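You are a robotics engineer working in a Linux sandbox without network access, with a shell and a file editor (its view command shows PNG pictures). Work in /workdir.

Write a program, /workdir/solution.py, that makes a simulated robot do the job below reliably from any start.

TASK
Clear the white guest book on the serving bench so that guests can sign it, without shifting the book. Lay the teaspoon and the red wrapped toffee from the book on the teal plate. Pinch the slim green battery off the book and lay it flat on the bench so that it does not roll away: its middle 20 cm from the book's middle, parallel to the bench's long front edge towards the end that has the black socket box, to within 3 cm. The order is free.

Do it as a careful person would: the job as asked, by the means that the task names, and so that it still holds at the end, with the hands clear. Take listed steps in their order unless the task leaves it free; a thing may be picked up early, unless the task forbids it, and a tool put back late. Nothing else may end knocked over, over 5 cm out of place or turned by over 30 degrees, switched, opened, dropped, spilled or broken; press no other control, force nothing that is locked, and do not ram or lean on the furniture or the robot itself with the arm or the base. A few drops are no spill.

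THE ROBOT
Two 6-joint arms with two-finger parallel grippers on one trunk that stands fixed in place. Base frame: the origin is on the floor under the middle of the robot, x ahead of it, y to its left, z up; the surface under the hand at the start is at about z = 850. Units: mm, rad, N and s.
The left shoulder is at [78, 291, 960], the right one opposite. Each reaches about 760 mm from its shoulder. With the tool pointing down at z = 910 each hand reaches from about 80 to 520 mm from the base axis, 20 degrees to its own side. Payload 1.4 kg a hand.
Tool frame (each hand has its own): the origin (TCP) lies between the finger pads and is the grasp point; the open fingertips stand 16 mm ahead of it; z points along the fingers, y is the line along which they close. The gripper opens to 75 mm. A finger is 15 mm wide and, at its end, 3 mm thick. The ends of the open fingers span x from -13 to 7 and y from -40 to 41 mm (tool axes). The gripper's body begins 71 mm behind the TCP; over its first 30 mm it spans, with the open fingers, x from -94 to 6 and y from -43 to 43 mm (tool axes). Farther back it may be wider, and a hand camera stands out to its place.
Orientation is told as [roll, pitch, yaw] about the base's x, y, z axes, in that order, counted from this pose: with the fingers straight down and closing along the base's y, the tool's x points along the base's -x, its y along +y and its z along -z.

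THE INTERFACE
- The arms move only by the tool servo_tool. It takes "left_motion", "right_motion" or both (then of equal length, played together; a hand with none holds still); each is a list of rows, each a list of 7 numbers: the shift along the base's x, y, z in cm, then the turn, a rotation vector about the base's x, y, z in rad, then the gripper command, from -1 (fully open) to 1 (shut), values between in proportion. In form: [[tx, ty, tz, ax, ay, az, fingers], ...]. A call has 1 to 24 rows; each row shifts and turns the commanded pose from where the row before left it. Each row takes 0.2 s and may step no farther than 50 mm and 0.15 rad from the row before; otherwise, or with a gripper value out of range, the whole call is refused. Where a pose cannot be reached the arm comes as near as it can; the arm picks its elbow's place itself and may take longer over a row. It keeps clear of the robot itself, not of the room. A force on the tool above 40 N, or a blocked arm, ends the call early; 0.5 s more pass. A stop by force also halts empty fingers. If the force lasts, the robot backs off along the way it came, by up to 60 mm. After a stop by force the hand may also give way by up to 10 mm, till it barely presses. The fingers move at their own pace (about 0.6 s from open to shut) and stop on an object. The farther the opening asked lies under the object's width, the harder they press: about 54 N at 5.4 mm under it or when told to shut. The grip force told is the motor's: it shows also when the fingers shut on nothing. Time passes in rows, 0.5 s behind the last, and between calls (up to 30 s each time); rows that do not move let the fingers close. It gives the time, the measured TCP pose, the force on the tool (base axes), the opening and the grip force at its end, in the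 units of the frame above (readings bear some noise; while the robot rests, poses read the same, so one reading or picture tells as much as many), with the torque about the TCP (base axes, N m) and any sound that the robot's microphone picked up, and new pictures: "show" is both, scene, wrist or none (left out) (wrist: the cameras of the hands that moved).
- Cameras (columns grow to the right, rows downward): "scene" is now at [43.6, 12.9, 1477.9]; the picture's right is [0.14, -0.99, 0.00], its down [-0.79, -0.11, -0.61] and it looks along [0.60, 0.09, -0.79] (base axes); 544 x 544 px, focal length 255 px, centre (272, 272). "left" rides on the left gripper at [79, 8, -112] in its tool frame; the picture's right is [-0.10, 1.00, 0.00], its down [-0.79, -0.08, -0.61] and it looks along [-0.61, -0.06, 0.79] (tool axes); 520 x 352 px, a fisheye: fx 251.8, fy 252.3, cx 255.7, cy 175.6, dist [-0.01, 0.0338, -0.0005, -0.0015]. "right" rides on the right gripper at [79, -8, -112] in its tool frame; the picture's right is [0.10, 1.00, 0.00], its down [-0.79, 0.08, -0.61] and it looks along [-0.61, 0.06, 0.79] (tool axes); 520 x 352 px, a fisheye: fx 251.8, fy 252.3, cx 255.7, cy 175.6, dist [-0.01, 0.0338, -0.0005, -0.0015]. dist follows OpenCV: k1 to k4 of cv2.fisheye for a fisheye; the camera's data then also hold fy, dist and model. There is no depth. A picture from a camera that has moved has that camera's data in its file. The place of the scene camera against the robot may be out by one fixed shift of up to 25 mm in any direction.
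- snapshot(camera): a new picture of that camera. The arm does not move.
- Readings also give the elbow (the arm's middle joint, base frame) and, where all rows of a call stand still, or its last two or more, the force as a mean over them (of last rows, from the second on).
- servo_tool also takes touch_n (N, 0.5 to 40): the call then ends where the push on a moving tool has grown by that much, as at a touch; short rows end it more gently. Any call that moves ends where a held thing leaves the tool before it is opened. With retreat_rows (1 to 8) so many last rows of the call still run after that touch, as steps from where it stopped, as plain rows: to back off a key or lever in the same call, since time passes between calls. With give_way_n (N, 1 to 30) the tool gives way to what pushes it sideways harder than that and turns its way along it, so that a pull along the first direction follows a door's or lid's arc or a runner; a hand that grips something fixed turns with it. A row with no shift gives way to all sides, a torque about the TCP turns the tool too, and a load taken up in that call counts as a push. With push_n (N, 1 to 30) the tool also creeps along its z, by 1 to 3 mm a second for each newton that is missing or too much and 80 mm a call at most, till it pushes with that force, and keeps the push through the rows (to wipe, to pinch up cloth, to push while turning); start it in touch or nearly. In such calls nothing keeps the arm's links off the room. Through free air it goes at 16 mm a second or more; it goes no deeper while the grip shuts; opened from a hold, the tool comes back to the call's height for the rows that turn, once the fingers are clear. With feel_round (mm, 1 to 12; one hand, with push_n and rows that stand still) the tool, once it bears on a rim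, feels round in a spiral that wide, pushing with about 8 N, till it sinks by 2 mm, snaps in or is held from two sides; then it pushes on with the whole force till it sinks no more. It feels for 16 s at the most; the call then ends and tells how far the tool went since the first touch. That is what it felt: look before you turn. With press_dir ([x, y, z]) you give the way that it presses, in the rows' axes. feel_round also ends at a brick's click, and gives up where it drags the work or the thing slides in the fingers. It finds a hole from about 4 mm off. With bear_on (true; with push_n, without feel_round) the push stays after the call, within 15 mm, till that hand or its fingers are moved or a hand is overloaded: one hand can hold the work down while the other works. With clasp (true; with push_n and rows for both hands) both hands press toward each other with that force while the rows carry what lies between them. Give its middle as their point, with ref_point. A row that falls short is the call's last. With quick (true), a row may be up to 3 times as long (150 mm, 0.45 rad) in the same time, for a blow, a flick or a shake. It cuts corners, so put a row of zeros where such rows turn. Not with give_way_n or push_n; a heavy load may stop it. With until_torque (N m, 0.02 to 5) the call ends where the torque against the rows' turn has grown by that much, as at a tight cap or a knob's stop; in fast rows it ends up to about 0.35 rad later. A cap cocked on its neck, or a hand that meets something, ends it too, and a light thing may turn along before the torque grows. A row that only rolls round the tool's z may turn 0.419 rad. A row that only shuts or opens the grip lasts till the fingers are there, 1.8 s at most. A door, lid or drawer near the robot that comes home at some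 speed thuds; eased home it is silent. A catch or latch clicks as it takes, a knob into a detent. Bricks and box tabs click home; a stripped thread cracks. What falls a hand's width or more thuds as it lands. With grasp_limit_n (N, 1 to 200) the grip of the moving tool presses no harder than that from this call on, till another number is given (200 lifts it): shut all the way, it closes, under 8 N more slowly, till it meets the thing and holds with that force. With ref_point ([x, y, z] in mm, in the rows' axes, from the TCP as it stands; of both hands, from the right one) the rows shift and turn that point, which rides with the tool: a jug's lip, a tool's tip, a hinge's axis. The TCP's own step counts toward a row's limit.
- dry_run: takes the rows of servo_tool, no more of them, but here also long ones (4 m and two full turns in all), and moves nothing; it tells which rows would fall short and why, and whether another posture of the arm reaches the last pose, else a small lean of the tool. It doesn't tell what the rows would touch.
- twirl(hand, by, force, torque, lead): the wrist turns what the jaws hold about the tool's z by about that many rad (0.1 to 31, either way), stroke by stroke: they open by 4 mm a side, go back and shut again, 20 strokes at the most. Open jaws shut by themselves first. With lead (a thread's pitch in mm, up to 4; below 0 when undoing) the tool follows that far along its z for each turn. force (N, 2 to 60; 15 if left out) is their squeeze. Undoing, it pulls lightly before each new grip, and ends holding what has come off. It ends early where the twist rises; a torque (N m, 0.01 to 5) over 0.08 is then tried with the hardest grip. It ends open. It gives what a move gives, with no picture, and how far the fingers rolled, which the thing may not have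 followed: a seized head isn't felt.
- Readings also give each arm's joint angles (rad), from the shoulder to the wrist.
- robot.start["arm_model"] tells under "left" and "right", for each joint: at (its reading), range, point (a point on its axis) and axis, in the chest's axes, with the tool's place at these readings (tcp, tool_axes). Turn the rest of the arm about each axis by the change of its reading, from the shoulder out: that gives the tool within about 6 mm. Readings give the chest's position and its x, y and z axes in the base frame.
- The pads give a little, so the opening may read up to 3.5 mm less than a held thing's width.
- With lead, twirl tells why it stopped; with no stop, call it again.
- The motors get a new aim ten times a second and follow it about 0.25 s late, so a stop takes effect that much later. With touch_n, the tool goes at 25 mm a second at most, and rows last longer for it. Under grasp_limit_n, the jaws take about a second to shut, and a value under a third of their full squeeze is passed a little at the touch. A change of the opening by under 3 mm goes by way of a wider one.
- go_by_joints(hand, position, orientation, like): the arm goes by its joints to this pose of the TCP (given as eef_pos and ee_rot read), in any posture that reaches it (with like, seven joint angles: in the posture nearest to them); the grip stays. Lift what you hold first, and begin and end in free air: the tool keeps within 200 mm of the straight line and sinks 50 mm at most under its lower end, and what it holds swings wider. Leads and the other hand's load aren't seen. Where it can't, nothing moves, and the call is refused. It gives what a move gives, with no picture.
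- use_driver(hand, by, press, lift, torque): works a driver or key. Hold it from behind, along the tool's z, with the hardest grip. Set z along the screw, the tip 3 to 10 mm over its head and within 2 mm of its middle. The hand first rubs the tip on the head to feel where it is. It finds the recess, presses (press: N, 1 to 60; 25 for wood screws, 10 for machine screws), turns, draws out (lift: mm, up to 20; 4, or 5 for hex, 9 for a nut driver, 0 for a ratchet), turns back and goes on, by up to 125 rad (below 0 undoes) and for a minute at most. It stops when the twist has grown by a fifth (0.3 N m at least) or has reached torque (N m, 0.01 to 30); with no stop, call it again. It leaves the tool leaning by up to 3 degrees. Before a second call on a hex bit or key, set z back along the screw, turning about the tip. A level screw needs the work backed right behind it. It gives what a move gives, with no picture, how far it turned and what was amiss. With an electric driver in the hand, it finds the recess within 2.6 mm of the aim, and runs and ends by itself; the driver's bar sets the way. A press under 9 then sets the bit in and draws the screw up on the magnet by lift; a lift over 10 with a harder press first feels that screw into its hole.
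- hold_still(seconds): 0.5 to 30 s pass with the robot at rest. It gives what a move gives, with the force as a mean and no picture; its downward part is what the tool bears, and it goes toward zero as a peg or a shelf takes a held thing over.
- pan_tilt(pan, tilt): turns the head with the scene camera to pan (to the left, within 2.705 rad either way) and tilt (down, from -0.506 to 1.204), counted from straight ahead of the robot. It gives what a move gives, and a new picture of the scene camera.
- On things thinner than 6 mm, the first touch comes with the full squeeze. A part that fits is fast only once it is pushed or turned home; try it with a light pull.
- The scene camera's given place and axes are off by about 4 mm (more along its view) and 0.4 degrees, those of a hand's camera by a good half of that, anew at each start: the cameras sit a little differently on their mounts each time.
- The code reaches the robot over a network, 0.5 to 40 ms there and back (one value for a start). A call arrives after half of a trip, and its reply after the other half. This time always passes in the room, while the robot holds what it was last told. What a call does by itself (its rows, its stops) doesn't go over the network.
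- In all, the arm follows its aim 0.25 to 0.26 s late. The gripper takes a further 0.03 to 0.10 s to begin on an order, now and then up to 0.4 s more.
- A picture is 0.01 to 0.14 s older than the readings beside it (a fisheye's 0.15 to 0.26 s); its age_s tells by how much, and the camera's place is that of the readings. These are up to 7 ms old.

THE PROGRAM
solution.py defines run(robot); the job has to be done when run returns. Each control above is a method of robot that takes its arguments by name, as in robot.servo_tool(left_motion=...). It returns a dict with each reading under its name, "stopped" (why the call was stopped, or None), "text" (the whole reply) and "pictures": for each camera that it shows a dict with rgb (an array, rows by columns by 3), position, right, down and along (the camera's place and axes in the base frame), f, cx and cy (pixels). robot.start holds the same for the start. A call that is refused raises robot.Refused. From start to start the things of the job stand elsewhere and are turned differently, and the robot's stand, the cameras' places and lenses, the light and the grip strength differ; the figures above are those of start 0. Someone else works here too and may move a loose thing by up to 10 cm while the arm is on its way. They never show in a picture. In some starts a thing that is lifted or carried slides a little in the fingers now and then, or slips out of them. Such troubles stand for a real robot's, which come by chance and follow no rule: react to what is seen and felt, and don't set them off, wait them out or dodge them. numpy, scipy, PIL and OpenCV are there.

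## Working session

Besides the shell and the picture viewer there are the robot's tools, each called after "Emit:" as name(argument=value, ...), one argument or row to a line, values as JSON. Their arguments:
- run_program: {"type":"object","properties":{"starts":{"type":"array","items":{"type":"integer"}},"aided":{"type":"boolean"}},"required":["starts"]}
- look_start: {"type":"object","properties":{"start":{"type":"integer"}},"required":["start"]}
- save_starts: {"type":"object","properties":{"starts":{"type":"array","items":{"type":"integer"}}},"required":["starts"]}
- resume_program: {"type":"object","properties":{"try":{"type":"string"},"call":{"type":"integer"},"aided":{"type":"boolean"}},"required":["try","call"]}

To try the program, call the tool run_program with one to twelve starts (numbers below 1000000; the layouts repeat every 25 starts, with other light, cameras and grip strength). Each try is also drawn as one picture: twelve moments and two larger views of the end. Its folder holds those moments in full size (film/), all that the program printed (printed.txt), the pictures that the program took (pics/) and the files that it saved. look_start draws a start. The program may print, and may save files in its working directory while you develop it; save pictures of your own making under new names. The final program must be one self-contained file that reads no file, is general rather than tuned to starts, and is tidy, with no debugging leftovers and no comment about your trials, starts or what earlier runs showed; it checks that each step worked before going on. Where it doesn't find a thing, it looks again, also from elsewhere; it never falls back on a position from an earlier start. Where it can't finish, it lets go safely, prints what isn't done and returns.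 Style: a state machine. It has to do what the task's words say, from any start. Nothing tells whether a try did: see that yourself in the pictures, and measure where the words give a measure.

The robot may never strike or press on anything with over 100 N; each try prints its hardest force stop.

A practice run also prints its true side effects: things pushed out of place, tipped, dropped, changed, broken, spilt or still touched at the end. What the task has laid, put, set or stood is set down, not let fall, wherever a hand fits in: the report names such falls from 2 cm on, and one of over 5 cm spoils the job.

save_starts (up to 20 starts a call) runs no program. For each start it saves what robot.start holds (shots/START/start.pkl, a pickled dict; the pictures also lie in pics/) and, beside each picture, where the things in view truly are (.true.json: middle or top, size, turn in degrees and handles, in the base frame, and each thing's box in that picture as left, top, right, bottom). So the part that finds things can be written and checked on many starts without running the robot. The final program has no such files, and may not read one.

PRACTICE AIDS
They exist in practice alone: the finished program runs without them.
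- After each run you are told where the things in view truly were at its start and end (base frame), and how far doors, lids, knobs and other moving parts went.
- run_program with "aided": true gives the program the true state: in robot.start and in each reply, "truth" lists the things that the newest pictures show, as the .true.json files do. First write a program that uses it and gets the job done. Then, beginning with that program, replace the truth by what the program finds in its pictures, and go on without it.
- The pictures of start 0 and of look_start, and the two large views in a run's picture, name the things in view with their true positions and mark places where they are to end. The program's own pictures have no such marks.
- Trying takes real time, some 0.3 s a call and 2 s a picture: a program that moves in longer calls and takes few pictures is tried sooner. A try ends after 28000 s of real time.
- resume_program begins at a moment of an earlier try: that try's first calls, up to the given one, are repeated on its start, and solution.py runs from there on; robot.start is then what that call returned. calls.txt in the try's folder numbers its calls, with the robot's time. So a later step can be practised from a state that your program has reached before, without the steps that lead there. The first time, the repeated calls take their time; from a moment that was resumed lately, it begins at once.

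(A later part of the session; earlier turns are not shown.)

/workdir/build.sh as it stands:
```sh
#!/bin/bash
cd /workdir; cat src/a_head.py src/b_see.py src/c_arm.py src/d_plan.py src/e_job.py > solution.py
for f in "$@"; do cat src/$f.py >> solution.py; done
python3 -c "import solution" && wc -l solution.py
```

```bash
cd /workdir && ./build.sh z_debug && cat src/z_debug.py src/x_drop2.py && for s in 16 21 1; do echo "=== $s"; grep -v -e shift -e move runs/028_start$s/trace.txt | cut -c1-170 | head -70; done
```

```text
1419 solution.py


# ======== development only ========
import pickle as _pk, time as _time
_LOG=[]; _EV=[]; _OUT=[]; _print=print
def print(*a):
    x=' '.join(map(str,a)); _OUT.append(x)
    if not x.startswith((' ','[','cpu')) or '!!' in x: _print(x[:200])
_N={'teaspoon':'teaspoon','toffee':'wrapped toffee','battery':'aa battery'}
def _f(a,n=1): return np.round(np.asarray(a,float),n).tolist()
class _Spy:
    def __init__(s,r): s._r=r; s.start=r.start; s.Refused=r.Refused; s.truth={}; s.t=0; s.n=0; s._see(r.start)
    def _see(s,rep):
        s.t=rep['t']
        s.truth.update({t['name']:t for t in rep.get('truth',[])})
    def __getattr__(s,name):
        def call(**kw):
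            rep=getattr(s._r,name)(**kw); s.n+=1; s._see(rep); _LOG.append((name,kw,rep))
            if rep.get('stopped') or 'sound' in rep['text']: print('   !!',s.t,[l for l in rep['text'].split('\n') if not l.startswith(('left_','right_','chest','head','t:'))])
            return rep
        return call
def _wrap(cls,name,after):
    f=getattr(cls,name)
    def g(self,*a,**k):
        out=f(self,*a,**k); after(self,out,*a,**k); return out
    setattr(cls,name,g)
def _things(job):
    L=job.layout;T=job.robot.truth;out=[]
    d=L.book-T['guest book']['centre'][:2] if 'guest book' in T else np.zeros(2)
    for k,t in sorted(L.things.items(),key=lambda i:i[0] is not job.kind):
        x=f"{k.name[:3]} {_f(t.xy-d)} {np.degrees(wrap(t.yaw)):.1f} z{t.z:.0f} s{getattr(t,'score',0):.2f}"
        if _N[k.name] in T: u=T[_N[k.name]]; x+=f" (true {_f(u['centre'],0)} {u['yaw']:.0f} tilt {u['tilt']})"
        out.append(x)
    return ' | '.join(out)
for _s in State:
    if _s is not State.END:
        def _mk(name,f):
            def g(self):
                print(f'[{self.robot.t:.1f} #{self.robot.n}] {name}'); return f(self)
            return g
        setattr(Job,_s.name.lower(),_mk(_s.name,getattr(Job,_s.name.lower())))
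_al=align; _FITS=[]
def align(view,guess,spread,start):
    out=_al(view,guess,spread,start); _FITS.append((out,guess,spread)); return out
def _look(j,view,arm):
    out,guess,spread=max(_FITS,key=lambda f:f[0].support()); L=j.layout; s=np.r_[arm.error,L.book,L.book_yaw,L.plate]
    _EV.append(dict(n=len(_LOG),state=s,guess=guess,spread=spread,origin=view.origin,axes=view.axes,things={k.name:(t.xy,t.yaw,t.z) for k,t in L.things.items()},edge=(L.edge_yaw,L.edge_offset)))
    print('    look',len(_LOG),_f(s[:3]),_f(np.degrees(s[3:6])),'plate',_f(s[9:]-s[6:8]),int(out.on_book),int(out.on_plate),'off',int(out.off_book),'' if out.sound() else 'UNSOUND',[int(f[0].support()) for f in _FITS] if len(_FITS)>1 else ''); _FITS.clear()
_wrap(Job,'look',_look)
_wrap(Job,'survey',lambda j,o:_FITS.clear())
_ft=fit_thing
def fit_thing(view,*a,**k):
    t,s=_ft(view,*a,**k); t.score=s; return t,s
_wrap(Job,'sight',lambda j,o,**k: print('    sight',_things(j),'mount',_f([m-j.arm.mount for m in j.arm.fitted_mounts[-1:]]),len(j.arm.fitted_mounts)))
_wrap(Job,'survey',lambda j,o: j.layout and print('    survey book',_f(j.layout.book),'edge',_f(np.degrees(j.layout.edge_yaw)),_f(j.layout.book[0]-j.layout.edge_offset),_things(j),'goal miss',_f(j.layout.things[BATTERY].xy-j.layout.battery_goal()) if BATTERY in j.layout.things else None))
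def _tr(j,o):
    t=j.transfer
    if t and o is not State.FINISH: print('    plan',j.kind.name,t.arm.side,'along',t.grip.along,'aside',t.grip.aside,'yaw',_f(np.degrees(wrap(t.grip.yaw))),'open',_f(t.grip.opening),'clear',_f(t.grip.clearance),'tilt',_f(np.degrees([t.grip.tilt,t.goal_tilt])),'goal',_f(t.goal.xy),_f(np.degrees(wrap(t.goal.yaw))),'cost',_f(t.cost))
_wrap(Job,'choose',_tr);_wrap(Job,'approach',_tr)
_wrap(Arm,'move',lambda a,o,p,R,*x: print('      move',_f(p,0),'err',_f(a.tcp-p),_f(np.degrees(rotation_vector(a.tool@R.T))),'elbow',_f(a.angles[2],2)))
_wrap(Arm,'shift',lambda a,o,d,*x: print('        shift',_f(d),_f(a.tcp)))
_wrap(Arm,'creep',lambda a,o,p: print('      creep',o,'err',_f(a.tcp-p)))
_wrap(Arm,'set_fingers',lambda a,o,*x,**k: print('      fingers',_f(x[0]),'gap',a.gap,a.reading('grasp_force'),_f(a.tcp)))
_wrap(Arm,'touch_down',lambda a,o,z: print('      touch',o,'z-expected',_f(a.tcp-z),_f([r[2][a.side+'_eef_pos'][2]+a.error[2]-z[2] for r in _LOG[-9:] if a.side+'_eef_pos' in r[2]])))
def run(robot):
    t0=_time.process_time(); job=Job(_Spy(robot))
    try: job.run()
    finally:
        print('cpu',round(_time.process_time()-t0,1)); _pk.dump(dict(start=robot.start,log=_LOG,ev=_EV),open('log.pkl','wb'))
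        open('trace.txt','w').write('\n'.join(_OUT)+'\n')


_carry=Job.carry; _DROPPED=[]; _choose=Job.choose
_WHAT=_WHAT if '_WHAT' in globals() else SPOON
def _only(self):
    for k in KINDS:
        if k is not _WHAT: self.attempts[k]=99
    self.done=lambda k: k is not _WHAT or Job.done(self,k)
    return _choose(self)
Job.choose=_only
def _drop_carry(self):
    arm,L=self.arm,self.layout
    if _DROPPED: return _carry(self)
    _DROPPED.append(1)
    rng=np.random.default_rng(int(abs(self.robot.start['left_eef_pos'][0]*1000+self.robot.start['left_eef_pos'][1]*10))+7)
    goal,start=self.transfer.goal,arm.tcp+arm.tool@self.held_at
    line=np.linspace(start[:2],goal.xy,200); out=outside_book(line,L.book,L.book_yaw); r=distance(line,L.plate)
    ok=((out>-3)&(out<14)|(r<112))&(r>78)
    spot=line[rng.choice(np.flatnonzero(ok))]
    clear_z=L.top(line[:,None,None]+np.multiply.outer(np.linspace(0,self.kind.stations[-1,0]+15,8),CIRCLE[::4]),self.kind).max()+14
    arm.rise_to(arm.tcp[2]+clear_z-start[2],5)
    tcp,tool=self.goal_pose(clear_z-goal.z); arm.move(tcp+np.r_[spot-goal.xy,0],tool,13)
    arm.set_fingers(arm.gap+10,4); arm.set_fingers(0,4)
    t=self.robot.truth[_N[self.kind.name]]; T=self.robot.truth
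    _print('DROP',self.kind.name,'outside book',_f(outside_book(np.array(t['centre'][:2]),np.array(T['guest book']['centre'][:2]),0)),'from plate',_f(distance(t['centre'][:2],T['side plate']['centre'][:2])),t['centre'],t['yaw'],t['tilt'])
    raise Interrupted('test drop')
Job.carry=_drop_carry
=== 16
[0.0 #0] SURVEY
    survey book [454.8, 21.1] edge 0.0 139.0 tof [459.7, 48.9] 3.2 z861 s0.00 (true [459.0, 49.0, 867.0] 0 tilt 0) | bat [461.5, -26.1] 0.7 z861 s0.00 (true [459.0, -26.0
[8.2 #5] CHOOSE
    plan toffee left along 0 aside 0 yaw 0.0 open 37.0 clear 3.3 tilt [25.0, 25.0] goal [427.8, 198.8] 3.2 cost 3.8
[8.2 #5] APPROACH
    look 8 [-7.5, -19.9, 5.6] [-4.4, -1.8, 4.4] plate [-26.4, 224.4] 69 35 off 2  
    sight tof [459.4, 49.2] -0.3 z861 s0.79 (true [459.0, 49.0, 867.0] 0 tilt 0) | bat [457.4, -25.5] -0.1 z861 s0.75 (true [459.0, -26.0, 868.0] 0 tilt 0) | tea [457.2, 
    plan toffee left along 0 aside 0 yaw 0.0 open 37.0 clear 3.3 tilt [25.0, 25.0] goal [428.3, 199.5] -0.3 cost 3.5
[16.8 #8] STRADDLE
    look 10 [-7.6, -19.5, 5.1] [-4.2, -2.0, 4.5] plate [-26.6, 224.4] 72 32 off 2  
    sight tof [458.7, 49.4] 0.3 z861 s0.81 (true [459.0, 49.0, 867.0] 0 tilt 0) | bat [457.4, -26.3] 1.0 z861 s0.79 (true [459.0, -26.0, 868.0] 0 tilt 0) | tea [459.0, 10
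      creep True err [-0.1, 0.5, 0.5]
    look 15 [-7.3, -19.4, 4.9] [-4.2, -2.0, 4.4] plate [-25.7, 224.8] 83 30 off 0  
    sight tof [458.7, 49.2] -0.3 z861 s0.83 (true [459.0, 49.0, 867.0] 0 tilt 0) | bat [457.2, -26.0] 0.4 z861 s0.80 (true [459.0, -26.0, 868.0] 0 tilt 0) | tea [462.0, 1
[24.9 #15] PINCH
      fingers 0.0 gap 14.3 21.3 [451.1, 35.8, 880.7]
      fingers 24.3 gap 24.3 0.0 [436.0, 130.4, 908.6]
      fingers 0.0 gap 0.0 44.8 [436.5, 130.2, 909.1]
carry: test drop
[37.4 #20] RECOVER
      fingers 37.0 gap 37.1 0.0 [436.4, 130.2, 909.3]
[38.7 #21] SURVEY
    survey book [454.7, 21.4] edge 0.0 139.0 tof [444.6, 154.0] 0.9 z850 s0.00 (true [444.0, 160.0, 856.0] 5 tilt 180) | bat [455.9, -28.9] 0.2 z861 s0.00 (true [459.0, -
[45.3 #25] CHOOSE
    plan toffee right along 0 aside -6 yaw 90.0 open 46.0 clear 4.6 tilt [37.0, 37.0] goal [420.0, 0.0] 0.9 cost 145.7
[45.3 #25] APPROACH
    look 29 [-1.4, -12.1, -1.4] [-1.5, -2.3, 1.2] plate [-26.8, 224.3] 40 55 off 2  
    sight tof [446.6, 141.7] 2.0 z861 s0.64 (true [444.0, 160.0, 856.0] 5 tilt 180) | bat [455.9, -28.9] 0.2 z861 s0.00 (true [459.0, -28.0, 868.0] 0 tilt 13) | tea [458.
    plan toffee right along 0 aside 0 yaw 90.0 open 46.0 clear 3.3 tilt [41.0, 37.0] goal [420.0, 0.0] 2.0 cost 88.9
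[58.5 #29] STRADDLE
    look 31 [-3.3, -10.6, -2.9] [-1.5, -2.3, 1.4] plate [-26.6, 224.3] 42 48 off 1  
    sight tof [448.4, 134.8] 2.2 z861 s0.56 (true [444.0, 160.0, 856.0] 5 tilt 180) | bat [455.9, -28.9] 0.2 z861 s0.00 (true [459.0, -28.0, 868.0] 0 tilt 13) | tea [449.
      creep True err [-0.5, -0.6, -1.4]
    look 39 [-3.9, -10.6, -2.8] [-1.5, -2.3, 1.5] plate [-27.2, 225.3] 29 39 off 12  
    sight tof [444.7, 125.8] 13.3 z861 s0.48 (true [444.0, 160.0, 856.0] 5 tilt 180) | bat [455.9, -28.9] 0.2 z861 s0.00 (true [459.0, -28.0, 868.0] 0 tilt 13) | tea [457
[73.7 #39] BACK_OFF
[78.2 #40] APPROACH
    look 42 [-3.8, -13.1, -1.3] [-2.5, -0.8, 1.3] plate [-27.1, 223.9] 63 46 off 1  
    sight tof [423.9, 151.4] 4.1 z864 s0.46 (true [444.0, 160.0, 856.0] 5 tilt 180) | bat [455.9, -28.9] 0.2 z861 s0.00 (true [459.0, -28.0, 868.0] 0 tilt 13) | tea [453.
approach: the toffee needs another plan
[90.0 #42] RECOVER
[90.0 #42] SURVEY
    survey book [454.7, 21.3] edge 0.0 139.0 tof [448.7, 153.1] -5.4 z850 s0.00 (true [444.0, 160.0, 856.0] 5 tilt 180) | bat [455.4, -29.0] 0.8 z861 s0.00 (true [459.0, 
[102.0 #46] CHOOSE
    plan toffee right along 0 aside -6 yaw 90.0 open 46.0 clear 3.3 tilt [37.0, 37.0] goal [420.0, 0.0] -5.4 cost 182.0
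[102.0 #46] APPROACH
    look 50 [-1.5, -12.1, -1.8] [-1.6, -2.3, 1.0] plate [-26.7, 224.2] 39 56 off 1  
    sight tof [445.6, 142.1] 3.3 z861 s0.63 (true [444.0, 160.0, 856.0] 5 tilt 180) | bat [455.4, -29.0] 0.8 z861 s0.00 (true [459.0, -28.0, 868.0] 0 tilt 13) | tea [459.
    plan toffee right along 0 aside 0 yaw 90.0 open 46.0 clear 3.3 tilt [41.0, 37.0] goal [420.0, 0.0] 3.3 cost 89.2
[114.6 #50] STRADDLE
    look 52 [-3.3, -10.8, -2.3] [-1.4, -2.4, 1.2] plate [-26.3, 224.4] 42 47 off 1  
    sight tof [449.1, 134.5] 1.1 z861 s0.56 (true [444.0, 160.0, 856.0] 5 tilt 180) | bat [455.4, -29.0] 0.8 z861 s0.00 (true [459.0, -28.0, 868.0] 0 tilt 13) | tea [450.
[122.3 #52] BACK_OFF
[126.0 #53] APPROACH
    look 55 [-3.8, -13.0, -1.4] [-2.6, -0.9, 1.2] plate [-27.0, 223.9] 58 47 off 3  
    sight tof [442.8, 157.9] 2.4 z850 s0.56 (true [444.0, 160.0, 856.0] 5 tilt 180) | bat [455.4, -29.0] 0.8 z861 s0.00 (true [459.0, -28.0, 868.0] 0 tilt 13) | tea [455.
approach: the toffee needs another plan
[136.3 #55] RECOVER
[136.3 #55] SURVEY
    survey book [454.7, 21.4] edge 0.0 139.0 tof [448.7, 153.1] -5.4 z850 s0.00 (true [444.0, 160.0, 856.0] 5 tilt 180) | bat [455.4, -29.0] 0.8 z861 s0.00 (true [459.0, 
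[146.4 #59] CHOOSE
    plan toffee right along 0 aside -6 yaw 90.0 open 46.0 clear 3.3 tilt [37.0, 37.0] goal [420.0, 0.0] -5.4 cost 182.0
[146.4 #59] APPROACH
    look 63 [-1.2, -12.6, -1.6] [-1.6, -2.4, 0.9] plate [-26.7, 224.4] 38 56 off 1  
    sight tof [445.5, 142.2] 5.1 z861 s0.63 (true [444.0, 160.0, 856.0] 5 tilt 180) | bat [455.4, -29.0] 0.8 z861 s0.00 (true [459.0, -28.0, 868.0] 0 tilt 13) | tea [458.
    plan toffee right along 0 aside 0 yaw 90.0 open 46.0 clear 3.3 tilt [41.0, 37.0] goal [420.0, 0.0] 5.1 cost 89.5
[158.8 #63] STRADDLE
    look 65 [-3.4, -10.4, -1.9] [-1.4, -2.4, 1.3] plate [-26.8, 224.2] 41 55 off 1  
    sight tof [449.0, 136.7] 2.0 z861 s0.60 (true [444.0, 160.0, 856.0] 5 tilt 180) | bat [455.4, -29.0] 0.8 z861 s0.00 (true [459.0, -28.0, 868.0] 0 tilt 13) | tea [452.
      creep True err [-0.3, -0.1, -1.9]
=== 21
[0.0 #0] SURVEY
    survey book [572.1, 15.7] edge 0.0 144.0 tof [565.0, 35.6] -2.3 z861 s0.00 (true [564.0, 36.0, 867.0] 0 tilt 0) | bat [566.4, -39.0] 0.9 z861 s0.00 (true [564.0, -39.
[6.2 #3] CHOOSE
    plan toffee left along 0 aside 0 yaw 0.0 open 37.0 clear 3.3 tilt [33.0, 33.0] goal [558.9, 208.7] -2.3 cost 6.6
[6.2 #3] APPROACH
    look 6 [7.7, -6.1, 1.2] [1.7, -0.7, -2.3] plate [-15.1, 239.3] 68 27 off 2  
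    sight tof [563.8, 36.6] 0.6 z861 s0.84 (true [564.0, 36.0, 867.0] 0 tilt 0) | bat [562.4, -38.9] 0.0 z861 s0.80 (true [564.0, -39.0, 868.0] 0 tilt 0) | tea [561.0, 91
    plan toffee left along 0 aside 0 yaw 0.0 open 37.0 clear 3.3 tilt [33.0, 33.0] goal [557.1, 209.0] 0.6 cost 6.8
[15.2 #6] STRADDLE
    look 8 [7.3, -5.8, 0.5] [1.7, -0.5, -2.4] plate [-15.0, 239.6] 73 32 off 2  
    sight tof [563.8, 36.5] -0.8 z861 s0.84 (true [564.0, 36.0, 867.0] 0 tilt 0) | bat [562.2, -39.1] -0.2 z861 s0.80 (true [564.0, -39.0, 868.0] 0 tilt 0) | tea [561.8, 
      creep True err [-0.6, 0.3, 1.5]
    look 13 [7.7, -5.1, 0.4] [1.7, -0.4, -2.5] plate [-14.3, 239.6] 82 31 off 2  
    sight tof [563.3, 36.7] -1.5 z861 s0.81 (true [564.0, 36.0, 867.0] 0 tilt 0) | bat [562.7, -39.2] 0.1 z861 s0.75 (true [564.0, -39.0, 868.0] 0 tilt 0) | tea [563.8, 9
[22.9 #13] PINCH
      fingers 0.0 gap 13.9 22.2 [566.9, 33.3, 885.1]
      fingers 23.9 gap 24.1 0.1 [555.4, 148.3, 907.9]
      fingers 0.0 gap 0.6 0.1 [555.5, 148.3, 908.2]
carry: test drop
[35.0 #18] RECOVER
      fingers 37.0 gap 37.5 0.0 [555.6, 148.0, 909.5]
[36.3 #19] SURVEY
    survey book [572.2, 15.4] edge 0.0 143.0 tof [554.2, 151.8] 0.6 z850 s0.00 (true [552.0, 152.0, 856.0] 1 tilt 0) | bat [566.5, -38.9] 0.5 z861 s0.00 (true [564.0, -39
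[43.4 #23] CHOOSE
    plan toffee left along 0 aside -3 yaw -90.0 open 46.0 clear 4.6 tilt [33.0, 33.0] goal [558.8, 208.0] 84.7 cost 161.5
[43.4 #23] APPROACH
    look 28 [10.0, -6.3, 1.0] [0.7, -2.0, -1.7] plate [-15.5, 238.4] 54 29 off 11  
    sight tof [400.9, 178.5] 33.1 z850 s0.43 (true [552.0, 152.0, 856.0] 1 tilt 0) | bat [566.5, -38.9] 0.5 z861 s0.00 (true [564.0, -39.0, 868.0] 0 tilt 0) | tea [563.3,
    look 31 [8.1, -3.5, 2.8] [1.2, 0.0, -2.3] plate [-14.4, 239.4] 69 34 off 3  
    sight tof [552.9, 152.1] 1.0 z850 s0.59 (true [552.0, 152.0, 856.0] 1 tilt 0) | bat [566.5, -38.9] 0.5 z861 s0.00 (true [564.0, -39.0, 868.0] 0 tilt 0) | tea [563.3, 
    look 34 [9.6, -9.0, 1.6] [0.8, -1.8, -2.1] plate [-15.3, 238.5] 62 27 off 2  
    sight tof [387.5, 163.5] 34.0 z850 s0.47 (true [552.0, 152.0, 856.0] 1 tilt 0) | bat [566.5, -38.9] 0.5 z861 s0.00 (true [564.0, -39.0, 868.0] 0 tilt 0) | tea [564.0,
    look 37 [8.5, -3.3, 2.8] [1.2, 0.0, -2.3] plate [-15.3, 238.5] 71 11 off 3  
    sight tof [551.5, 152.2] 3.0 z850 s0.63 (true [552.0, 152.0, 856.0] 1 tilt 0) | bat [566.5, -38.9] 0.5 z861 s0.00 (true [564.0, -39.0, 868.0] 0 tilt 0) | tea [564.0, 
approach: the toffee doesn't keep still
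[86.0 #37] RECOVER
[86.0 #37] SURVEY
    survey book [572.2, 15.4] edge 0.0 143.0 tof [554.2, 151.9] 0.6 z850 s0.00 (true [552.0, 152.0, 856.0] 1 tilt 0) | bat [566.4, -39.0] 0.8 z861 s0.00 (true [564.0, -39
[94.3 #41] CHOOSE
    plan toffee left along 0 aside -3 yaw -90.0 open 46.0 clear 4.6 tilt [29.0, 29.0] goal [558.8, 208.1] 84.7 cost 159.8
[94.3 #41] APPROACH
    look 45 [10.1, -6.6, 1.4] [0.9, -1.9, -1.7] plate [-15.5, 238.4] 62 28 off 1  
    sight tof [390.5, 167.1] 33.4 z850 s0.45 (true [552.0, 152.0, 856.0] 1 tilt 0) | bat [566.4, -39.0] 0.8 z861 s0.00 (true [564.0, -39.0, 868.0] 0 tilt 0) | tea [564.0,
    look 48 [8.3, -3.7, 2.7] [1.2, 0.0, -2.3] plate [-15.5, 238.4] 72 10 off 3  
    sight tof [551.9, 152.0] 1.6 z850 s0.65 (true [552.0, 152.0, 856.0] 1 tilt 0) | bat [566.4, -39.0] 0.8 z861 s0.00 (true [564.0, -39.0, 868.0] 0 tilt 0) | tea [564.0, 
    look 51 [9.7, -8.9, 1.4] [0.7, -1.7, -2.2] plate [-15.2, 238.7] 61 28 off 0  
    sight tof [404.1, 173.4] 32.4 z850 s0.45 (true [552.0, 152.0, 856.0] 1 tilt 0) | bat [566.4, -39.0] 0.8 z861 s0.00 (true [564.0, -39.0, 868.0] 0 tilt 0) | tea [564.2,
    look 54 [8.9, -3.5, 2.0] [1.2, -0.1, -2.3] plate [-15.2, 238.7] 64 12 off 3  
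    sight tof [552.9, 152.2] 2.0 z850 s0.60 (true [552.0, 152.0, 856.0] 1 tilt 0) | bat [566.4, -39.0] 0.8 z861 s0.00 (true [564.0, -39.0, 868.0] 0 tilt 0) | tea [564.2, 
approach: the toffee doesn't keep still
[135.4 #54] RECOVER
[135.4 #54] SURVEY
    survey book [572.0, 15.4] edge 0.0 143.0 tof [554.5, 151.8] 0.8 z850 s0.00 (true [552.0, 152.0, 856.0] 1 tilt 0) | bat [566.4, -39.0] 0.8 z861 s0.00 (true [564.0, -39
[143.4 #58] CHOOSE
    plan toffee left along 0 aside -3 yaw -90.0 open 46.0 clear 4.6 tilt [29.0, 29.0] goal [558.6, 208.1] 84.7 cost 159.7
[143.4 #58] APPROACH
    look 62 [10.1, -6.1, 1.6] [0.8, -2.0, -1.7] plate [-15.5, 238.4] 62 28 off 1  
    sight tof [389.8, 167.7] 32.5 z850 s0.46 (true [552.0, 152.0, 856.0] 1 tilt 0) | bat [566.4, -39.0] 0.8 z861 s0.00 (true [564.0, -39.0, 868.0] 0 tilt 0) | tea [564.0,
    look 65 [6.6, -4.1, 3.4] [1.3, -0.1, -2.2] plate [-15.5, 238.4] 76 8 off 3  
approach: the toffee isn't where it was
[164.7 #65] RECOVER
[164.7 #65] SURVEY
    survey book [572.1, 15.3] edge 0.0 143.0 tof [554.5, 151.9] 0.8 z850 s0.00 (true [552.0, 152.0, 856.0] 1 tilt 0) | bat [566.4, -39.0] 0.8 z861 s0.00 (true [564.0, -39
[172.2 #69] CHOOSE
    plan toffee left along 0 aside -3 yaw -90.0 open 46.0 clear 4.6 tilt [29.0, 29.0] goal [558.7, 208.0] 84.7 cost 159.7
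[172.2 #69] APPROACH
    look 73 [9.3, -5.9, 1.8] [0.9, -2.1, -1.6] plate [-16.0, 238.4] 61 29 off 1  
    sight tof [394.8, 171.2] 35.7 z850 s0.46 (true [552.0, 152.0, 856.0] 1 tilt 0) | bat [566.4, -39.0] 0.8 z861 s0.00 (true [564.0, -39.0, 868.0] 0 tilt 0) | tea [563.5,
    look 76 [10.8, -3.8, 0.2] [1.4, -0.5, -2.2] plate [-16.0, 238.4] 62 8 off 3  
    sight tof [553.1, 152.0] 2.2 z850 s0.59 (true [552.0, 152.0, 856.0] 1 tilt 0) | bat [566.4, -39.0] 0.8 z861 s0.00 (true [564.0, -39.0, 868.0] 0 tilt 0) | tea [563.5, 
=== 1
[0.0 #0] SURVEY
    survey book [548.7, -77.4] edge 0.5 137.7 tof [557.0, -50.9] -0.8 z861 s0.00 (true [557.0, -51.0, 867.0] 0 tilt 0) | bat [554.8, -125.8] -0.7 z861 s0.00 (true [557.0,
[5.8 #3] CHOOSE
    plan toffee left along 0 aside 0 yaw 0.0 open 37.0 clear 3.3 tilt [44.0, 37.0] goal [530.4, 120.9] -0.8 cost 12.4
[5.8 #3] APPROACH
    look 6 [-17.3, -20.0, 11.9] [-0.4, -3.0, 0.6] plate [-20.6, 243.7] 76 29 off 2  
    sight tof [556.0, -50.2] 0.6 z861 s0.71 (true [557.0, -51.0, 867.0] 0 tilt 0) | bat [556.0, -126.1] 0.0 z861 s0.62 (true [557.0, -126.0, 868.0] 0 tilt 0) | tea [555.0
    plan toffee left along 0 aside 0 yaw 0.0 open 37.0 clear 3.3 tilt [44.0, 37.0] goal [528.0, 120.3] 0.6 cost 12.6
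[16.2 #6] STRADDLE
    look 8 [-16.1, -19.7, 11.0] [-0.3, -3.0, 0.4] plate [-20.8, 243.6] 71 29 off 4  
    sight tof [556.0, -50.0] -1.3 z861 s0.78 (true [557.0, -51.0, 867.0] 0 tilt 0) | bat [555.5, -125.2] -1.3 z861 s0.71 (true [557.0, -126.0, 868.0] 0 tilt 0) | tea [555
      creep True err [1.4, -1.2, -0.6]
    look 16 [-14.7, -19.4, 10.9] [-0.2, -3.0, 0.1] plate [-19.5, 242.9] 83 29 off 3  
    sight tof [554.2, -50.3] -1.5 z861 s0.78 (true [557.0, -51.0, 867.0] 0 tilt 0) | bat [555.0, -123.4] -1.3 z861 s0.64 (true [557.0, -124.0, 868.0] 0 tilt 13) | tea [55
      creep True err [1.7, -0.7, -1.2]
    look 21 [-13.2, -18.3, 11.0] [-0.2, -3.0, 0.3] plate [-19.9, 242.6] 80 29 off 7  
    sight tof [554.3, -50.0] -4.6 z861 s0.76 (true [557.0, -51.0, 867.0] 0 tilt 0) | bat [555.3, -123.7] -1.8 z861 s0.63 (true [557.0, -124.0, 868.0] 0 tilt 13) | tea [54
[33.6 #21] PINCH
      fingers 0.0 gap 14.1 25.7 [540.5, -58.3, 880.0]
      fingers 24.1 gap 23.9 0.0 [530.7, 33.4, 895.4]
      fingers 0.0 gap 0.0 29.0 [530.7, 33.5, 895.5]
carry: test drop
[47.4 #26] RECOVER
      fingers 37.0 gap 37.1 0.0 [530.7, 33.6, 895.5]
[48.8 #27] SURVEY
    survey book [549.1, -77.7] edge 0.5 137.7 tof [568.4, 73.0] 14.0 z850 s0.00 (true [567.0, 78.0, 857.0] -20 tilt 90) | bat [554.8, -123.8] -0.7 z861 s0.00 (true [557.0
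[57.2 #31] CHOOSE
    plan toffee left along 0 aside -6 yaw -90.0 open 46.0 clear 3.3 tilt [41.0, 37.0] goal [553.7, 126.7] 74.2 cost 124.3
[57.2 #31] APPROACH
    look 35 [-11.5, -15.1, 4.0] [1.4, -4.1, 0.7] plate [-19.3, 243.0] 78 28 off 2  
    sight tof [491.5, 54.9] -19.6 z850 s0.18 (true [567.0, 78.0, 857.0] -20 tilt 90) | bat [554.8, -123.8] -0.7 z861 s0.00 (true [557.0, -124.0, 868.0] 0 tilt 13) | tea [
    look 37 [-8.5, -18.2, 6.9] [0.4, -3.2, 0.1] plate [-18.5, 244.0] 87 58 off 0  
approach: the toffee isn't where it was
[74.7 #37] RECOVER
[74.7 #37] SURVEY
    survey book [549.0, -77.6] edge 0.5 137.7 tof [568.7, 72.8] -165.6 z850 s0.00 (true [567.0, 78.0, 857.0] -20 tilt 90) | bat [560.5, -123.5] -0.3 z861 s0.00 (true [557
[84.8 #41] CHOOSE
    plan toffee left along 0 aside 6 yaw 90.0 open 46.0 clear 3.3 tilt [41.0, 37.0] goal [553.8, 126.8] -105.8 cost 124.3
[84.8 #41] APPROACH
    look 45 [-11.5, -15.3, 4.4] [1.5, -4.2, 0.7] plate [-19.1, 242.8] 78 29 off 3  
approach: the toffee isn't where it was
[96.2 #45] RECOVER
[96.2 #45] SURVEY
    survey book [549.2, -77.8] edge 0.5 137.7 bat [554.8, -123.8] -0.7 z861 s0.00 (true [557.0, -124.0, 868.0] 0 tilt 13) | tea [556.7, 16.2] -6.3 z861 s0.00 (true [557.0
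[118.0 #52] SEARCH
    look 54 [-9.0, -15.0, -2.1] [0.8, 2.8, -4.9] plate [-18.6, 243.8] 82 72 off 1  
[132.0 #56] CHOOSE
[132.0 #56] FINISH
Not done: battery, teaspoon, toffee
cpu 34.2
```

Emit:
run_program(
  starts=[40,41,42,43,44,45,46,47,48,49,50,51],
  aided=true,
)

```text
start 40: the program ran to its end; ended at 293 s after 196 calls; force stops 0; side effects: none; picture: runs/029_start40/film.png
truly, at the start (base frame, mm): teaspoon middle [535.0, 137.0, 868.0], turned 0.0 degrees; side plate middle [518.0, 299.0, 860.0], turned -96.0 degrees; wrapped toffee middle [535.0, 82.0, 867.0], turned 0.0 degrees; aa battery middle [535.0, 7.0, 868.0], turned 0.0 degrees; serving bench left end top [510.0, 50.0, 850.0], turned 0.0 degrees; tea bag middle [675.0, -390.0, 853.0]; tea bag middle [665.0, -465.0, 853.0]; top serving bench drawer middle [657.0, -250.0, 660.0], slid to 0.0 (shut 0.0, open 638.0); guest book middle [535.0, 67.0, 855.0], turned 0.0 degrees; mug middle [730.0, -540.0, 897.0], turned -110.0 degrees; milk jug middle [830.0, -380.0, 900.0], turned -100.0 degrees
truly, at the end (base frame, mm): teaspoon middle [523.0, 299.0, 863.0], turned -33.0 degrees; side plate middle [518.0, 303.0, 860.0], turned -95.0 degrees; wrapped toffee middle [541.0, 343.0, 862.0], turned 0.0 degrees; aa battery middle [541.0, -133.0, 857.0], turned -2.0 degrees; serving bench left end top [510.0, 50.0, 850.0], turned 0.0 degrees; tea bag middle [665.0, -465.0, 853.0]; tea bag middle [675.0, -390.0, 853.0]; kitchen scale tare button middle [674.0, 340.0, 869.0], slid to -0.0 (shut 0.0, open 2.0)
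truly, parts that move: top serving bench drawer slides from 0 (shut) to 638 (open) mm: 0 at the start, 0 to 0 on the way, 0 at the end; kitchen scale tare button slides from 0 (shut) to 2 (open) mm: -0 at the start, -0 to -0 on the way, -0 at the end; white lantern door turns from 0 (shut) to 120 (open) degrees: 0 at the start, 0 to 0 on the way, 0 at the end; white lantern carry ring turns from 0 (shut) to 95 (open) degrees: 0 at the start, 0 to 0 on the way, 0 at the end; left serving bench door turns from 0 (shut) to 108 (open) degrees: 0 at the start, 0 to 0 on the way, 0 at the end
   !! 107.5 ["left joints allow a turn about the tool's z of: [2.094, -2.094]", 'stopped in row 12 (left hand): the held thing left the tool; the commanded pose is now the measured one']
carry: stopped in row 12 (left hand): the held thing left the tool; the commanded pose is now the measured one
   !! 165.3 ["left joints allow a turn about the tool's z of: [1.571, -2.618]", 'stopped in row 7 (left hand): the held thing left the tool; the commanded pose is now the measured one']
carry: stopped in row 7 (left hand): the held thing left the tool; the commanded pose is now the measured one
Done: the book is clear and all things are in place.

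start 41: the program ran to its end; ended at 190 s after 138 calls; force stops 0; side effects: none; picture: runs/029_start41/film.png
truly, at the start (base frame, mm): teaspoon middle [459.0, 104.0, 868.0], turned 0.0 degrees; side plate middle [432.0, 258.0, 860.0], turned 177.0 degrees; wrapped toffee middle [459.0, 49.0, 867.0], turned 0.0 degrees; aa battery middle [459.0, -26.0, 868.0], turned 0.0 degrees; serving bench left end top [460.0, 50.0, 850.0], turned 0.0 degrees; tea bag middle [625.0, -390.0, 853.0]; tea bag middle [615.0, -465.0, 853.0]; top serving bench drawer middle [607.0, -250.0, 660.0], slid to 0.0 (shut 0.0, open 638.0); guest book middle [459.0, 34.0, 855.0], turned 0.0 degrees; mug middle [680.0, -540.0, 897.0], turned -110.0 degrees; milk jug middle [780.0, -380.0, 900.0], turned -100.0 degrees; sugar bowl middle [800.0, -230.0, 878.0], turned 0.0 degrees; kitchen scale tare button middle [624.0, 340.0, 869.0], slid to -0.0 (shut 0.0, open 2.0); mug middle [660.0, -670.0, 897.0], turned -60.0 degrees
truly, at the end (base frame, mm): teaspoon middle [443.0, 258.0, 864.0], turned 0.0 degrees; side plate middle [432.0, 258.0, 860.0], turned 177.0 degrees; wrapped toffee middle [434.0, 211.0, 862.0], turned 0.0 degrees; aa battery middle [464.0, -166.0, 857.0], turned 0.0 degrees; serving bench left end top [460.0, 50.0, 850.0], turned 0.0 degrees; tea bag middle [615.0, -465.0, 853.0]; tea bag middle [625.0, -390.0, 853.0]; kitchen scale tare button middle [624.0, 340.0, 869.0], slid to -0.0 (shut 0.0, open 2.0); mug middle [680.0, -540.0, 897.0], turned -110.0 degrees; mug middle [660.0, -670.0, 897.0], turned -60.0 degrees
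truly, parts that move: top serving bench drawer slides from 0 (shut) to 638 (open) mm: 0 at the start, 0 to 0 on the way, 0 at the end; kitchen scale tare button slides from 0 (shut) to 2 (open) mm: -0 at the start, -0 to -0 on the way, -0 at the end; white lantern door turns from 0 (shut) to 120 (open) degrees: 0 at the start, 0 to 0 on the way, 0 at the end; white lantern carry ring turns from 0 (shut) to 95 (open) degrees: 0 at the start, 0 to 0 on the way, 0 at the end; left serving bench door turns from 0 (shut) to 108 (open) degrees: 0 at the start, 0 to 0 on the way, 0 at the end
Done: the book is clear and all things are in place.

start 42: the program ran to its end; ended at 199 s after 137 calls; force stops 0; side effects: none; picture: runs/029_start42/film.png
truly, at the start (base frame, mm): teaspoon middle [564.0, 50.0, 868.0], turned 0.0 degrees; side plate middle [548.0, 222.0, 860.0], turned 84.0 degrees; wrapped toffee middle [564.0, -5.0, 867.0], turned 0.0 degrees; aa battery middle [564.0, -80.0, 868.0], turned 0.0 degrees; serving bench left end top [560.0, 0.0, 850.0], turned 0.0 degrees; kitchen scale tare button middle [724.0, 290.0, 869.0], slid to -0.0 (shut 0.0, open 2.0); guest book middle [564.0, -20.0, 855.0], turned 0.0 degrees; tea bag middle [725.0, -440.0, 853.0]; tea bag middle [715.0, -515.0, 853.0]; top serving bench drawer middle [707.0, -300.0, 660.0], slid to 0.0 (shut 0.0, open 638.0); kitchen scale middle [810.0, 345.0, 859.0], turned -90.0 degrees
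truly, at the end (base frame, mm): teaspoon middle [559.0, 222.0, 864.0], turned -1.0 degrees; side plate middle [548.0, 222.0, 860.0], turned 84.0 degrees; wrapped toffee middle [550.0, 177.0, 862.0], turned 0.0 degrees; aa battery middle [568.0, -222.0, 857.0], turned -5.0 degrees; serving bench left end top [560.0, 0.0, 850.0], turned 0.0 degrees; tea bag middle [715.0, -515.0, 853.0]
truly, parts that move: kitchen scale tare button slides from 0 (shut) to 2 (open) mm: -0 at the start, -0 to -0 on the way, -0 at the end; top serving bench drawer slides from 0 (shut) to 638 (open) mm: 0 at the start, 0 to 0 on the way, 0 at the end; white lantern door turns from 0 (shut) to 120 (open) degrees: 0 at the start, 0 to 0 on the way, 0 at the end; white lantern carry ring turns from 0 (shut) to 95 (open) degrees: 0 at the start, 0 to 0 on the way, 0 at the end; left serving bench door turns from 0 (shut) to 108 (open) degrees: 0 at the start, 0 to 0 on the way, 0 at the end
approach: the battery isn't where it was
Done: the book is clear and all things are in place.

start 43: the program ran to its end; ended at 185 s after 131 calls; force stops 0; side effects: none; picture: runs/029_start43/film.png
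truly, at the start (base frame, mm): teaspoon middle [488.0, 58.0, 868.0], turned 0.0 degrees; side plate middle [473.0, 226.0, 860.0], turned 1.0 degrees; wrapped toffee middle [488.0, 3.0, 867.0], turned 0.0 degrees; aa battery middle [488.0, -72.0, 868.0], turned 0.0 degrees; serving bench left end top [460.0, 0.0, 850.0], turned 0.0 degrees; guest book middle [488.0, -12.0, 855.0], turned 0.0 degrees
truly, at the end (base frame, mm): teaspoon middle [482.0, 226.0, 863.0], turned 0.0 degrees; side plate middle [473.0, 226.0, 860.0], turned 1.0 degrees; wrapped toffee middle [474.0, 179.0, 862.0], turned 0.0 degrees; aa battery middle [493.0, -216.0, 857.0], turned 1.0 degrees; serving bench left end top [460.0, 0.0, 850.0], turned 0.0 degrees; tea bag middle [615.0, -515.0, 853.0]; tea bag middle [625.0, -440.0, 853.0]; kitchen scale tare button middle [624.0, 290.0, 869.0], slid to -0.0 (shut 0.0, open 2.0); mug middle [680.0, -590.0, 897.0], turned -110.0 degrees
truly, parts that move: white lantern door turns from 0 (shut) to 120 (open) degrees: 0 at the start, 0 to 0 on the way, 0 at the end; top serving bench drawer slides from 0 (shut) to 638 (open) mm: 0 at the start, 0 to 0 on the way, 0 at the end; white lantern carry ring turns from 0 (shut) to 95 (open) degrees: 0 at the start, 0 to 0 on the way, 0 at the end; kitchen scale tare button slides from 0 (shut) to 2 (open) mm: -0 at the start, -0 to -0 on the way, -0 at the end; left serving bench door turns from 0 (shut) to 108 (open) degrees: 0 at the start, 0 to 0 on the way, 0 at the end
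Done: the book is clear and all things are in place.

start 44: the program ran to its end; ended at 298 s after 204 calls; force stops 0; side effects: none; picture: runs/029_start44/film.png
truly, at the start (base frame, mm): teaspoon middle [512.0, 95.0, 868.0], turned 0.0 degrees; side plate middle [520.0, 240.0, 860.0], turned 0.0 degrees; wrapped toffee middle [512.0, 40.0, 867.0], turned 0.0 degrees; aa battery middle [512.0, -35.0, 868.0], turned 0.0 degrees; serving bench left end top [510.0, 0.0, 850.0], turned 0.0 degrees; guest book middle [512.0, 25.0, 855.0], turned 0.0 degrees
truly, at the end (base frame, mm): teaspoon middle [529.0, 240.0, 863.0], turned 1.0 degrees; side plate middle [520.0, 240.0, 860.0], turned 0.0 degrees; wrapped toffee middle [520.0, 195.0, 862.0], turned -1.0 degrees; aa battery middle [504.0, -180.0, 857.0], turned -180.0 degrees; serving bench left end top [510.0, 0.0, 850.0], turned 0.0 degrees; tea bag middle [665.0, -515.0, 853.0]; tea bag middle [675.0, -440.0, 853.0]
truly, parts that move: white lantern door turns from 0 (shut) to 120 (open) degrees: 0 at the start, 0 to 0 on the way, 0 at the end; top serving bench drawer slides from 0 (shut) to 638 (open) mm: 0 at the start, 0 to 0 on the way, 0 at the end; white lantern carry ring turns from 0 (shut) to 95 (open) degrees: 0 at the start, 0 to 0 on the way, 0 at the end; kitchen scale tare button slides from 0 (shut) to 2 (open) mm: -0 at the start, -0 to -0 on the way, -0 at the end; left serving bench door turns from 0 (shut) to 108 (open) degrees: 0 at the start, 0 to 0 on the way, 0 at the end
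straddle: the fingers don't get round the battery
Done: the book is clear and all things are in place.

start 45: the program ran to its end; ended at 189 s after 127 calls; force stops 0; side effects: none; picture: runs/029_start45/film.png
truly, at the start (base frame, mm): teaspoon middle [586.0, 12.0, 868.0], turned 0.0 degrees; side plate middle [537.0, 209.0, 860.0], turned 137.0 degrees; wrapped toffee middle [586.0, -43.0, 867.0], turned 0.0 degrees; aa battery middle [586.0, -118.0, 868.0], turned 0.0 degrees; serving bench left end top [560.0, -50.0, 850.0], turned 0.0 degrees; guest book middle [586.0, -58.0, 855.0], turned 0.0 degrees
truly, at the end (base frame, mm): teaspoon middle [547.0, 209.0, 864.0], turned 0.0 degrees; side plate middle [537.0, 209.0, 860.0], turned 137.0 degrees; wrapped toffee middle [544.0, 164.0, 862.0], turned 0.0 degrees; aa battery middle [590.0, -258.0, 857.0], turned 0.0 degrees; serving bench left end top [560.0, -50.0, 850.0], turned 0.0 degrees
truly, parts that move: top serving bench drawer slides from 0 (shut) to 638 (open) mm: 0 at the start, 0 to 0 on the way, 0 at the end; white lantern door turns from 0 (shut) to 120 (open) degrees: 0 at the start, 0 to 0 on the way, 0 at the end; kitchen scale tare button slides from 0 (shut) to 2 (open) mm: -0 at the start, -0 to -0 on the way, -0 at the end; white lantern carry ring turns from 0 (shut) to 95 (open) degrees: 0 at the start, 0 to 0 on the way, 0 at the end; left serving bench door turns from 0 (shut) to 108 (open) degrees: 0 at the start, 0 to 0 on the way, 0 at the end
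Done: the book is clear and all things are in place.

start 46: the program ran to its end; ended at 181 s after 129 calls; force stops 0; side effects: none; picture: runs/029_start46/film.png
truly, at the start (base frame, mm): teaspoon middle [564.0, 91.0, 868.0], turned 0.0 degrees; side plate middle [549.0, 260.0, 860.0], turned 73.0 degrees; wrapped toffee middle [564.0, 36.0, 867.0], turned 0.0 degrees; aa battery middle [564.0, -39.0, 868.0], turned 0.0 degrees; serving bench left end top [560.0, 0.0, 850.0], turned 0.0 degrees; guest book middle [564.0, 21.0, 855.0], turned 0.0 degrees
truly, at the end (base frame, mm): teaspoon middle [558.0, 260.0, 863.0], turned 0.0 degrees; side plate middle [549.0, 260.0, 860.0], turned 73.0 degrees; wrapped toffee middle [549.0, 215.0, 862.0], turned 0.0 degrees; aa battery middle [568.0, -180.0, 857.0], turned 0.0 degrees; serving bench left end top [560.0, 0.0, 850.0], turned 0.0 degrees; tea bag middle [715.0, -515.0, 853.0]; tea bag middle [725.0, -440.0, 853.0]
truly, parts that move: white lantern door turns from 0 (shut) to 120 (open) degrees: 0 at the start, 0 to 0 on the way, 0 at the end; top serving bench drawer slides from 0 (shut) to 638 (open) mm: 0 at the start, 0 to 0 on the way, 0 at the end; kitchen scale tare button slides from 0 (shut) to 2 (open) mm: -0 at the start, -0 to -0 on the way, -0 at the end; white lantern carry ring turns from 0 (shut) to 95 (open) degrees: 0 at the start, 0 to 0 on the way, 0 at the end; left serving bench door turns from 0 (shut) to 108 (open) degrees: 0 at the start, 0 to 0 on the way, 0 at the end
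Done: the book is clear and all things are in place.

start 47: the program ran to its end; ended at 198 s after 133 calls; force stops 0; side effects: none; picture: runs/029_start47/film.png
truly, at the start (base frame, mm): teaspoon middle [556.0, -3.0, 868.0], turned 0.0 degrees; side plate middle [524.0, 201.0, 860.0], turned 130.0 degrees; wrapped toffee middle [556.0, -58.0, 867.0], turned 0.0 degrees; aa battery middle [556.0, -133.0, 868.0], turned 0.0 degrees; serving bench left end top [560.0, -50.0, 850.0], turned 0.0 degrees; guest book middle [556.0, -73.0, 855.0], turned 0.0 degrees
truly, at the end (base frame, mm): teaspoon middle [533.0, 202.0, 863.0], turned -1.0 degrees; side plate middle [524.0, 201.0, 860.0], turned 130.0 degrees; wrapped toffee middle [530.0, 154.0, 862.0], turned -1.0 degrees; aa battery middle [561.0, -277.0, 857.0], turned 0.0 degrees; serving bench left end top [560.0, -50.0, 850.0], turned 0.0 degrees
truly, parts that move: top serving bench drawer slides from 0 (shut) to 638 (open) mm: 0 at the start, 0 to 0 on the way, 0 at the end; white lantern door turns from 0 (shut) to 120 (open) degrees: 0 at the start, 0 to 0 on the way, 0 at the end; kitchen scale tare button slides from 0 (shut) to 2 (open) mm: -0 at the start, -0 to -0 on the way, -0 at the end; white lantern carry ring turns from 0 (shut) to 95 (open) degrees: 0 at the start, 0 to 0 on the way, 0 at the end; left serving bench door turns from 0 (shut) to 108 (open) degrees: 0 at the start, 0 to 0 on the way, 0 at the end
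Done: the book is clear and all things are in place.

start 48: the program ran to its end; ended at 166 s after 115 calls; force stops 0; side effects: none; picture: runs/029_start48/film.png
truly, at the start (base frame, mm): teaspoon middle [455.0, -9.0, 868.0], turned 0.0 degrees; side plate middle [402.0, 209.0, 860.0], turned -178.0 degrees; wrapped toffee middle [455.0, -64.0, 867.0], turned 0.0 degrees; aa battery middle [455.0, -139.0, 868.0], turned 0.0 degrees; serving bench left end top [460.0, -50.0, 850.0], turned 0.0 degrees; guest book middle [455.0, -79.0, 855.0], turned 0.0 degrees; kitchen scale tare button middle [624.0, 240.0, 869.0], slid to -0.0 (shut 0.0, open 2.0); kitchen scale middle [710.0, 295.0, 859.0], turned -90.0 degrees
truly, at the end (base frame, mm): teaspoon middle [411.0, 210.0, 863.0], turned -1.0 degrees; side plate middle [402.0, 209.0, 860.0], turned -178.0 degrees; wrapped toffee middle [404.0, 164.0, 862.0], turned -1.0 degrees; aa battery middle [462.0, -279.0, 857.0], turned 1.0 degrees; serving bench left end top [460.0, -50.0, 850.0], turned 0.0 degrees; tea bag middle [625.0, -490.0, 853.0]; tea bag middle [615.0, -565.0, 853.0]; kitchen scale tare button middle [624.0, 240.0, 869.0], slid to -0.0 (shut 0.0, open 2.0); guest book middle [455.0, -79.0, 855.0], turned 0.0 degrees; mug middle [680.0, -640.0, 897.0], turned -110.0 degrees
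truly, parts that move: kitchen scale tare button slides from 0 (shut) to 2 (open) mm: -0 at the start, -0 to -0 on the way, -0 at the end; top serving bench drawer slides from 0 (shut) to 638 (open) mm: 0 at the start, 0 to 0 on the way, 0 at the end; white lantern door turns from 0 (shut) to 120 (open) degrees: 0 at the start, 0 to 0 on the way, 0 at the end; white lantern carry ring turns from 0 (shut) to 95 (open) degrees: 0 at the start, 0 to 0 on the way, 0 at the end; left serving bench door turns from 0 (shut) to 108 (open) degrees: 0 at the start, 0 to 0 on the way, 0 at the end
Done: the book is clear and all things are in place.

start 49: the program ran to its end; ended at 173 s after 121 calls; force stops 0; side effects: none; picture: runs/029_start49/film.png
truly, at the start (base frame, mm): teaspoon middle [471.0, 35.0, 868.0], turned 0.0 degrees; side plate middle [470.0, 190.0, 860.0], turned 0.0 degrees; wrapped toffee middle [471.0, -20.0, 867.0], turned 0.0 degrees; aa battery middle [471.0, -95.0, 868.0], turned 0.0 degrees; serving bench left end top [460.0, -50.0, 850.0], turned 0.0 degrees; guest book middle [471.0, -35.0, 855.0], turned 0.0 degrees; kitchen scale tare button middle [624.0, 240.0, 869.0], slid to -0.0 (shut 0.0, open 2.0); kitchen scale middle [710.0, 295.0, 859.0], turned -90.0 degrees
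truly, at the end (base frame, mm): teaspoon middle [479.0, 191.0, 863.0], turned -1.0 degrees; side plate middle [470.0, 190.0, 860.0], turned 0.0 degrees; wrapped toffee middle [472.0, 143.0, 862.0], turned -2.0 degrees; aa battery middle [476.0, -235.0, 857.0], turned 0.0 degrees; serving bench left end top [460.0, -50.0, 850.0], turned 0.0 degrees; tea bag middle [625.0, -490.0, 853.0]; tea bag middle [615.0, -565.0, 853.0]; kitchen scale tare button middle [624.0, 240.0, 869.0], slid to -0.0 (shut 0.0, open 2.0); mug middle [680.0, -640.0, 897.0], turned -110.0 degrees
truly, parts that move: kitchen scale tare button slides from 0 (shut) to 2 (open) mm: -0 at the start, -0 to -0 on the way, -0 at the end; top serving bench drawer slides from 0 (shut) to 638 (open) mm: 0 at the start, 0 to 0 on the way, 0 at the end; white lantern door turns from 0 (shut) to 120 (open) degrees: 0 at the start, 0 to 0 on the way, 0 at the end; white lantern carry ring turns from 0 (shut) to 95 (open) degrees: 0 at the start, 0 to 0 on the way, 0 at the end; left serving bench door turns from 0 (shut) to 108 (open) degrees: 0 at the start, 0 to 0 on the way, 0 at the end
Done: the book is clear and all things are in place.

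start 50: the program ran to its end; ended at 187 s after 130 calls; force stops 0; side effects: none; picture: runs/029_start50/film.png
truly, at the start (base frame, mm): teaspoon middle [518.0, 143.0, 868.0], turned 0.0 degrees; side plate middle [518.0, 309.0, 860.0], turned 172.0 degrees; wrapped toffee middle [518.0, 88.0, 867.0], turned 0.0 degrees; aa battery middle [518.0, 13.0, 868.0], turned 0.0 degrees; serving bench left end top [510.0, 50.0, 850.0], turned 0.0 degrees; tea bag middle [675.0, -390.0, 853.0]; guest book middle [518.0, 73.0, 855.0], turned 0.0 degrees; tea bag middle [665.0, -465.0, 853.0]; top serving bench drawer middle [657.0, -250.0, 660.0], slid to 0.0 (shut 0.0, open 638.0); mug middle [730.0, -540.0, 897.0], turned -110.0 degrees; milk jug middle [830.0, -380.0, 900.0], turned -100.0 degrees
truly, at the end (base frame, mm): teaspoon middle [526.0, 310.0, 863.0], turned -1.0 degrees; side plate middle [518.0, 309.0, 860.0], turned 172.0 degrees; wrapped toffee middle [521.0, 264.0, 862.0], turned -2.0 degrees; aa battery middle [524.0, -125.0, 857.0], turned 3.0 degrees; serving bench left end top [510.0, 50.0, 850.0], turned 0.0 degrees; tea bag middle [665.0, -465.0, 853.0]; kitchen scale tare button middle [674.0, 340.0, 869.0], slid to -0.0 (shut 0.0, open 2.0); tea bag middle [675.0, -390.0, 853.0]
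truly, parts that move: top serving bench drawer slides from 0 (shut) to 638 (open) mm: 0 at the start, 0 to 0 on the way, 0 at the end; kitchen scale tare button slides from 0 (shut) to 2 (open) mm: -0 at the start, -0 to -0 on the way, -0 at the end; white lantern door turns from 0 (shut) to 120 (open) degrees: 0 at the start, 0 to 0 on the way, 0 at the end; white lantern carry ring turns from 0 (shut) to 95 (open) degrees: 0 at the start, 0 to 0 on the way, 0 at the end; left serving bench door turns from 0 (shut) to 108 (open) degrees: 0 at the start, 0 to 0 on the way, 0 at the end
Done: the book is clear and all things are in place.

start 51: the program ran to its end; ended at 259 s after 167 calls; force stops 0; side effects: none; picture: runs/029_start51/film.png
truly, at the start (base frame, mm): teaspoon middle [557.0, 4.0, 868.0], turned 0.0 degrees; side plate middle [540.0, 178.0, 860.0], turned -102.0 degrees; wrapped toffee middle [557.0, -51.0, 867.0], turned 0.0 degrees; aa battery middle [557.0, -126.0, 868.0], turned 0.0 degrees; serving bench left end top [560.0, -50.0, 850.0], turned 0.0 degrees; guest book middle [557.0, -66.0, 855.0], turned 0.0 degrees
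truly, at the end (base frame, mm): teaspoon middle [550.0, 178.0, 863.0], turned 0.0 degrees; side plate middle [540.0, 178.0, 860.0], turned -102.0 degrees; wrapped toffee middle [546.0, 133.0, 862.0], turned 0.0 degrees; aa battery middle [567.0, -273.0, 857.0], turned 24.0 degrees; serving bench left end top [560.0, -50.0, 850.0], turned 0.0 degrees
truly, parts that move: top serving bench drawer slides from 0 (shut) to 638 (open) mm: 0 at the start, 0 to 0 on the way, 0 at the end; white lantern door turns from 0 (shut) to 120 (open) degrees: 0 at the start, 0 to 0 on the way, 0 at the end; kitchen scale tare button slides from 0 (shut) to 2 (open) mm: -0 at the start, -0 to -0 on the way, -0 at the end; white lantern carry ring turns from 0 (shut) to 95 (open) degrees: 0 at the start, 0 to 0 on the way, 0 at the end; left serving bench door turns from 0 (shut) to 108 (open) degrees: 0 at the start, 0 to 0 on the way, 0 at the end
   !! 103.9 ["left joints allow a turn about the tool's z of: [2.618, -1.571]", 'stopped in row 5 (left hand): the held thing left the tool; the commanded pose is now the measured one']
carry: stopped in row 5 (left hand): the held thing left the tool; the commanded pose is now the measured one
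Done: the book is clear and all things are in place.
```

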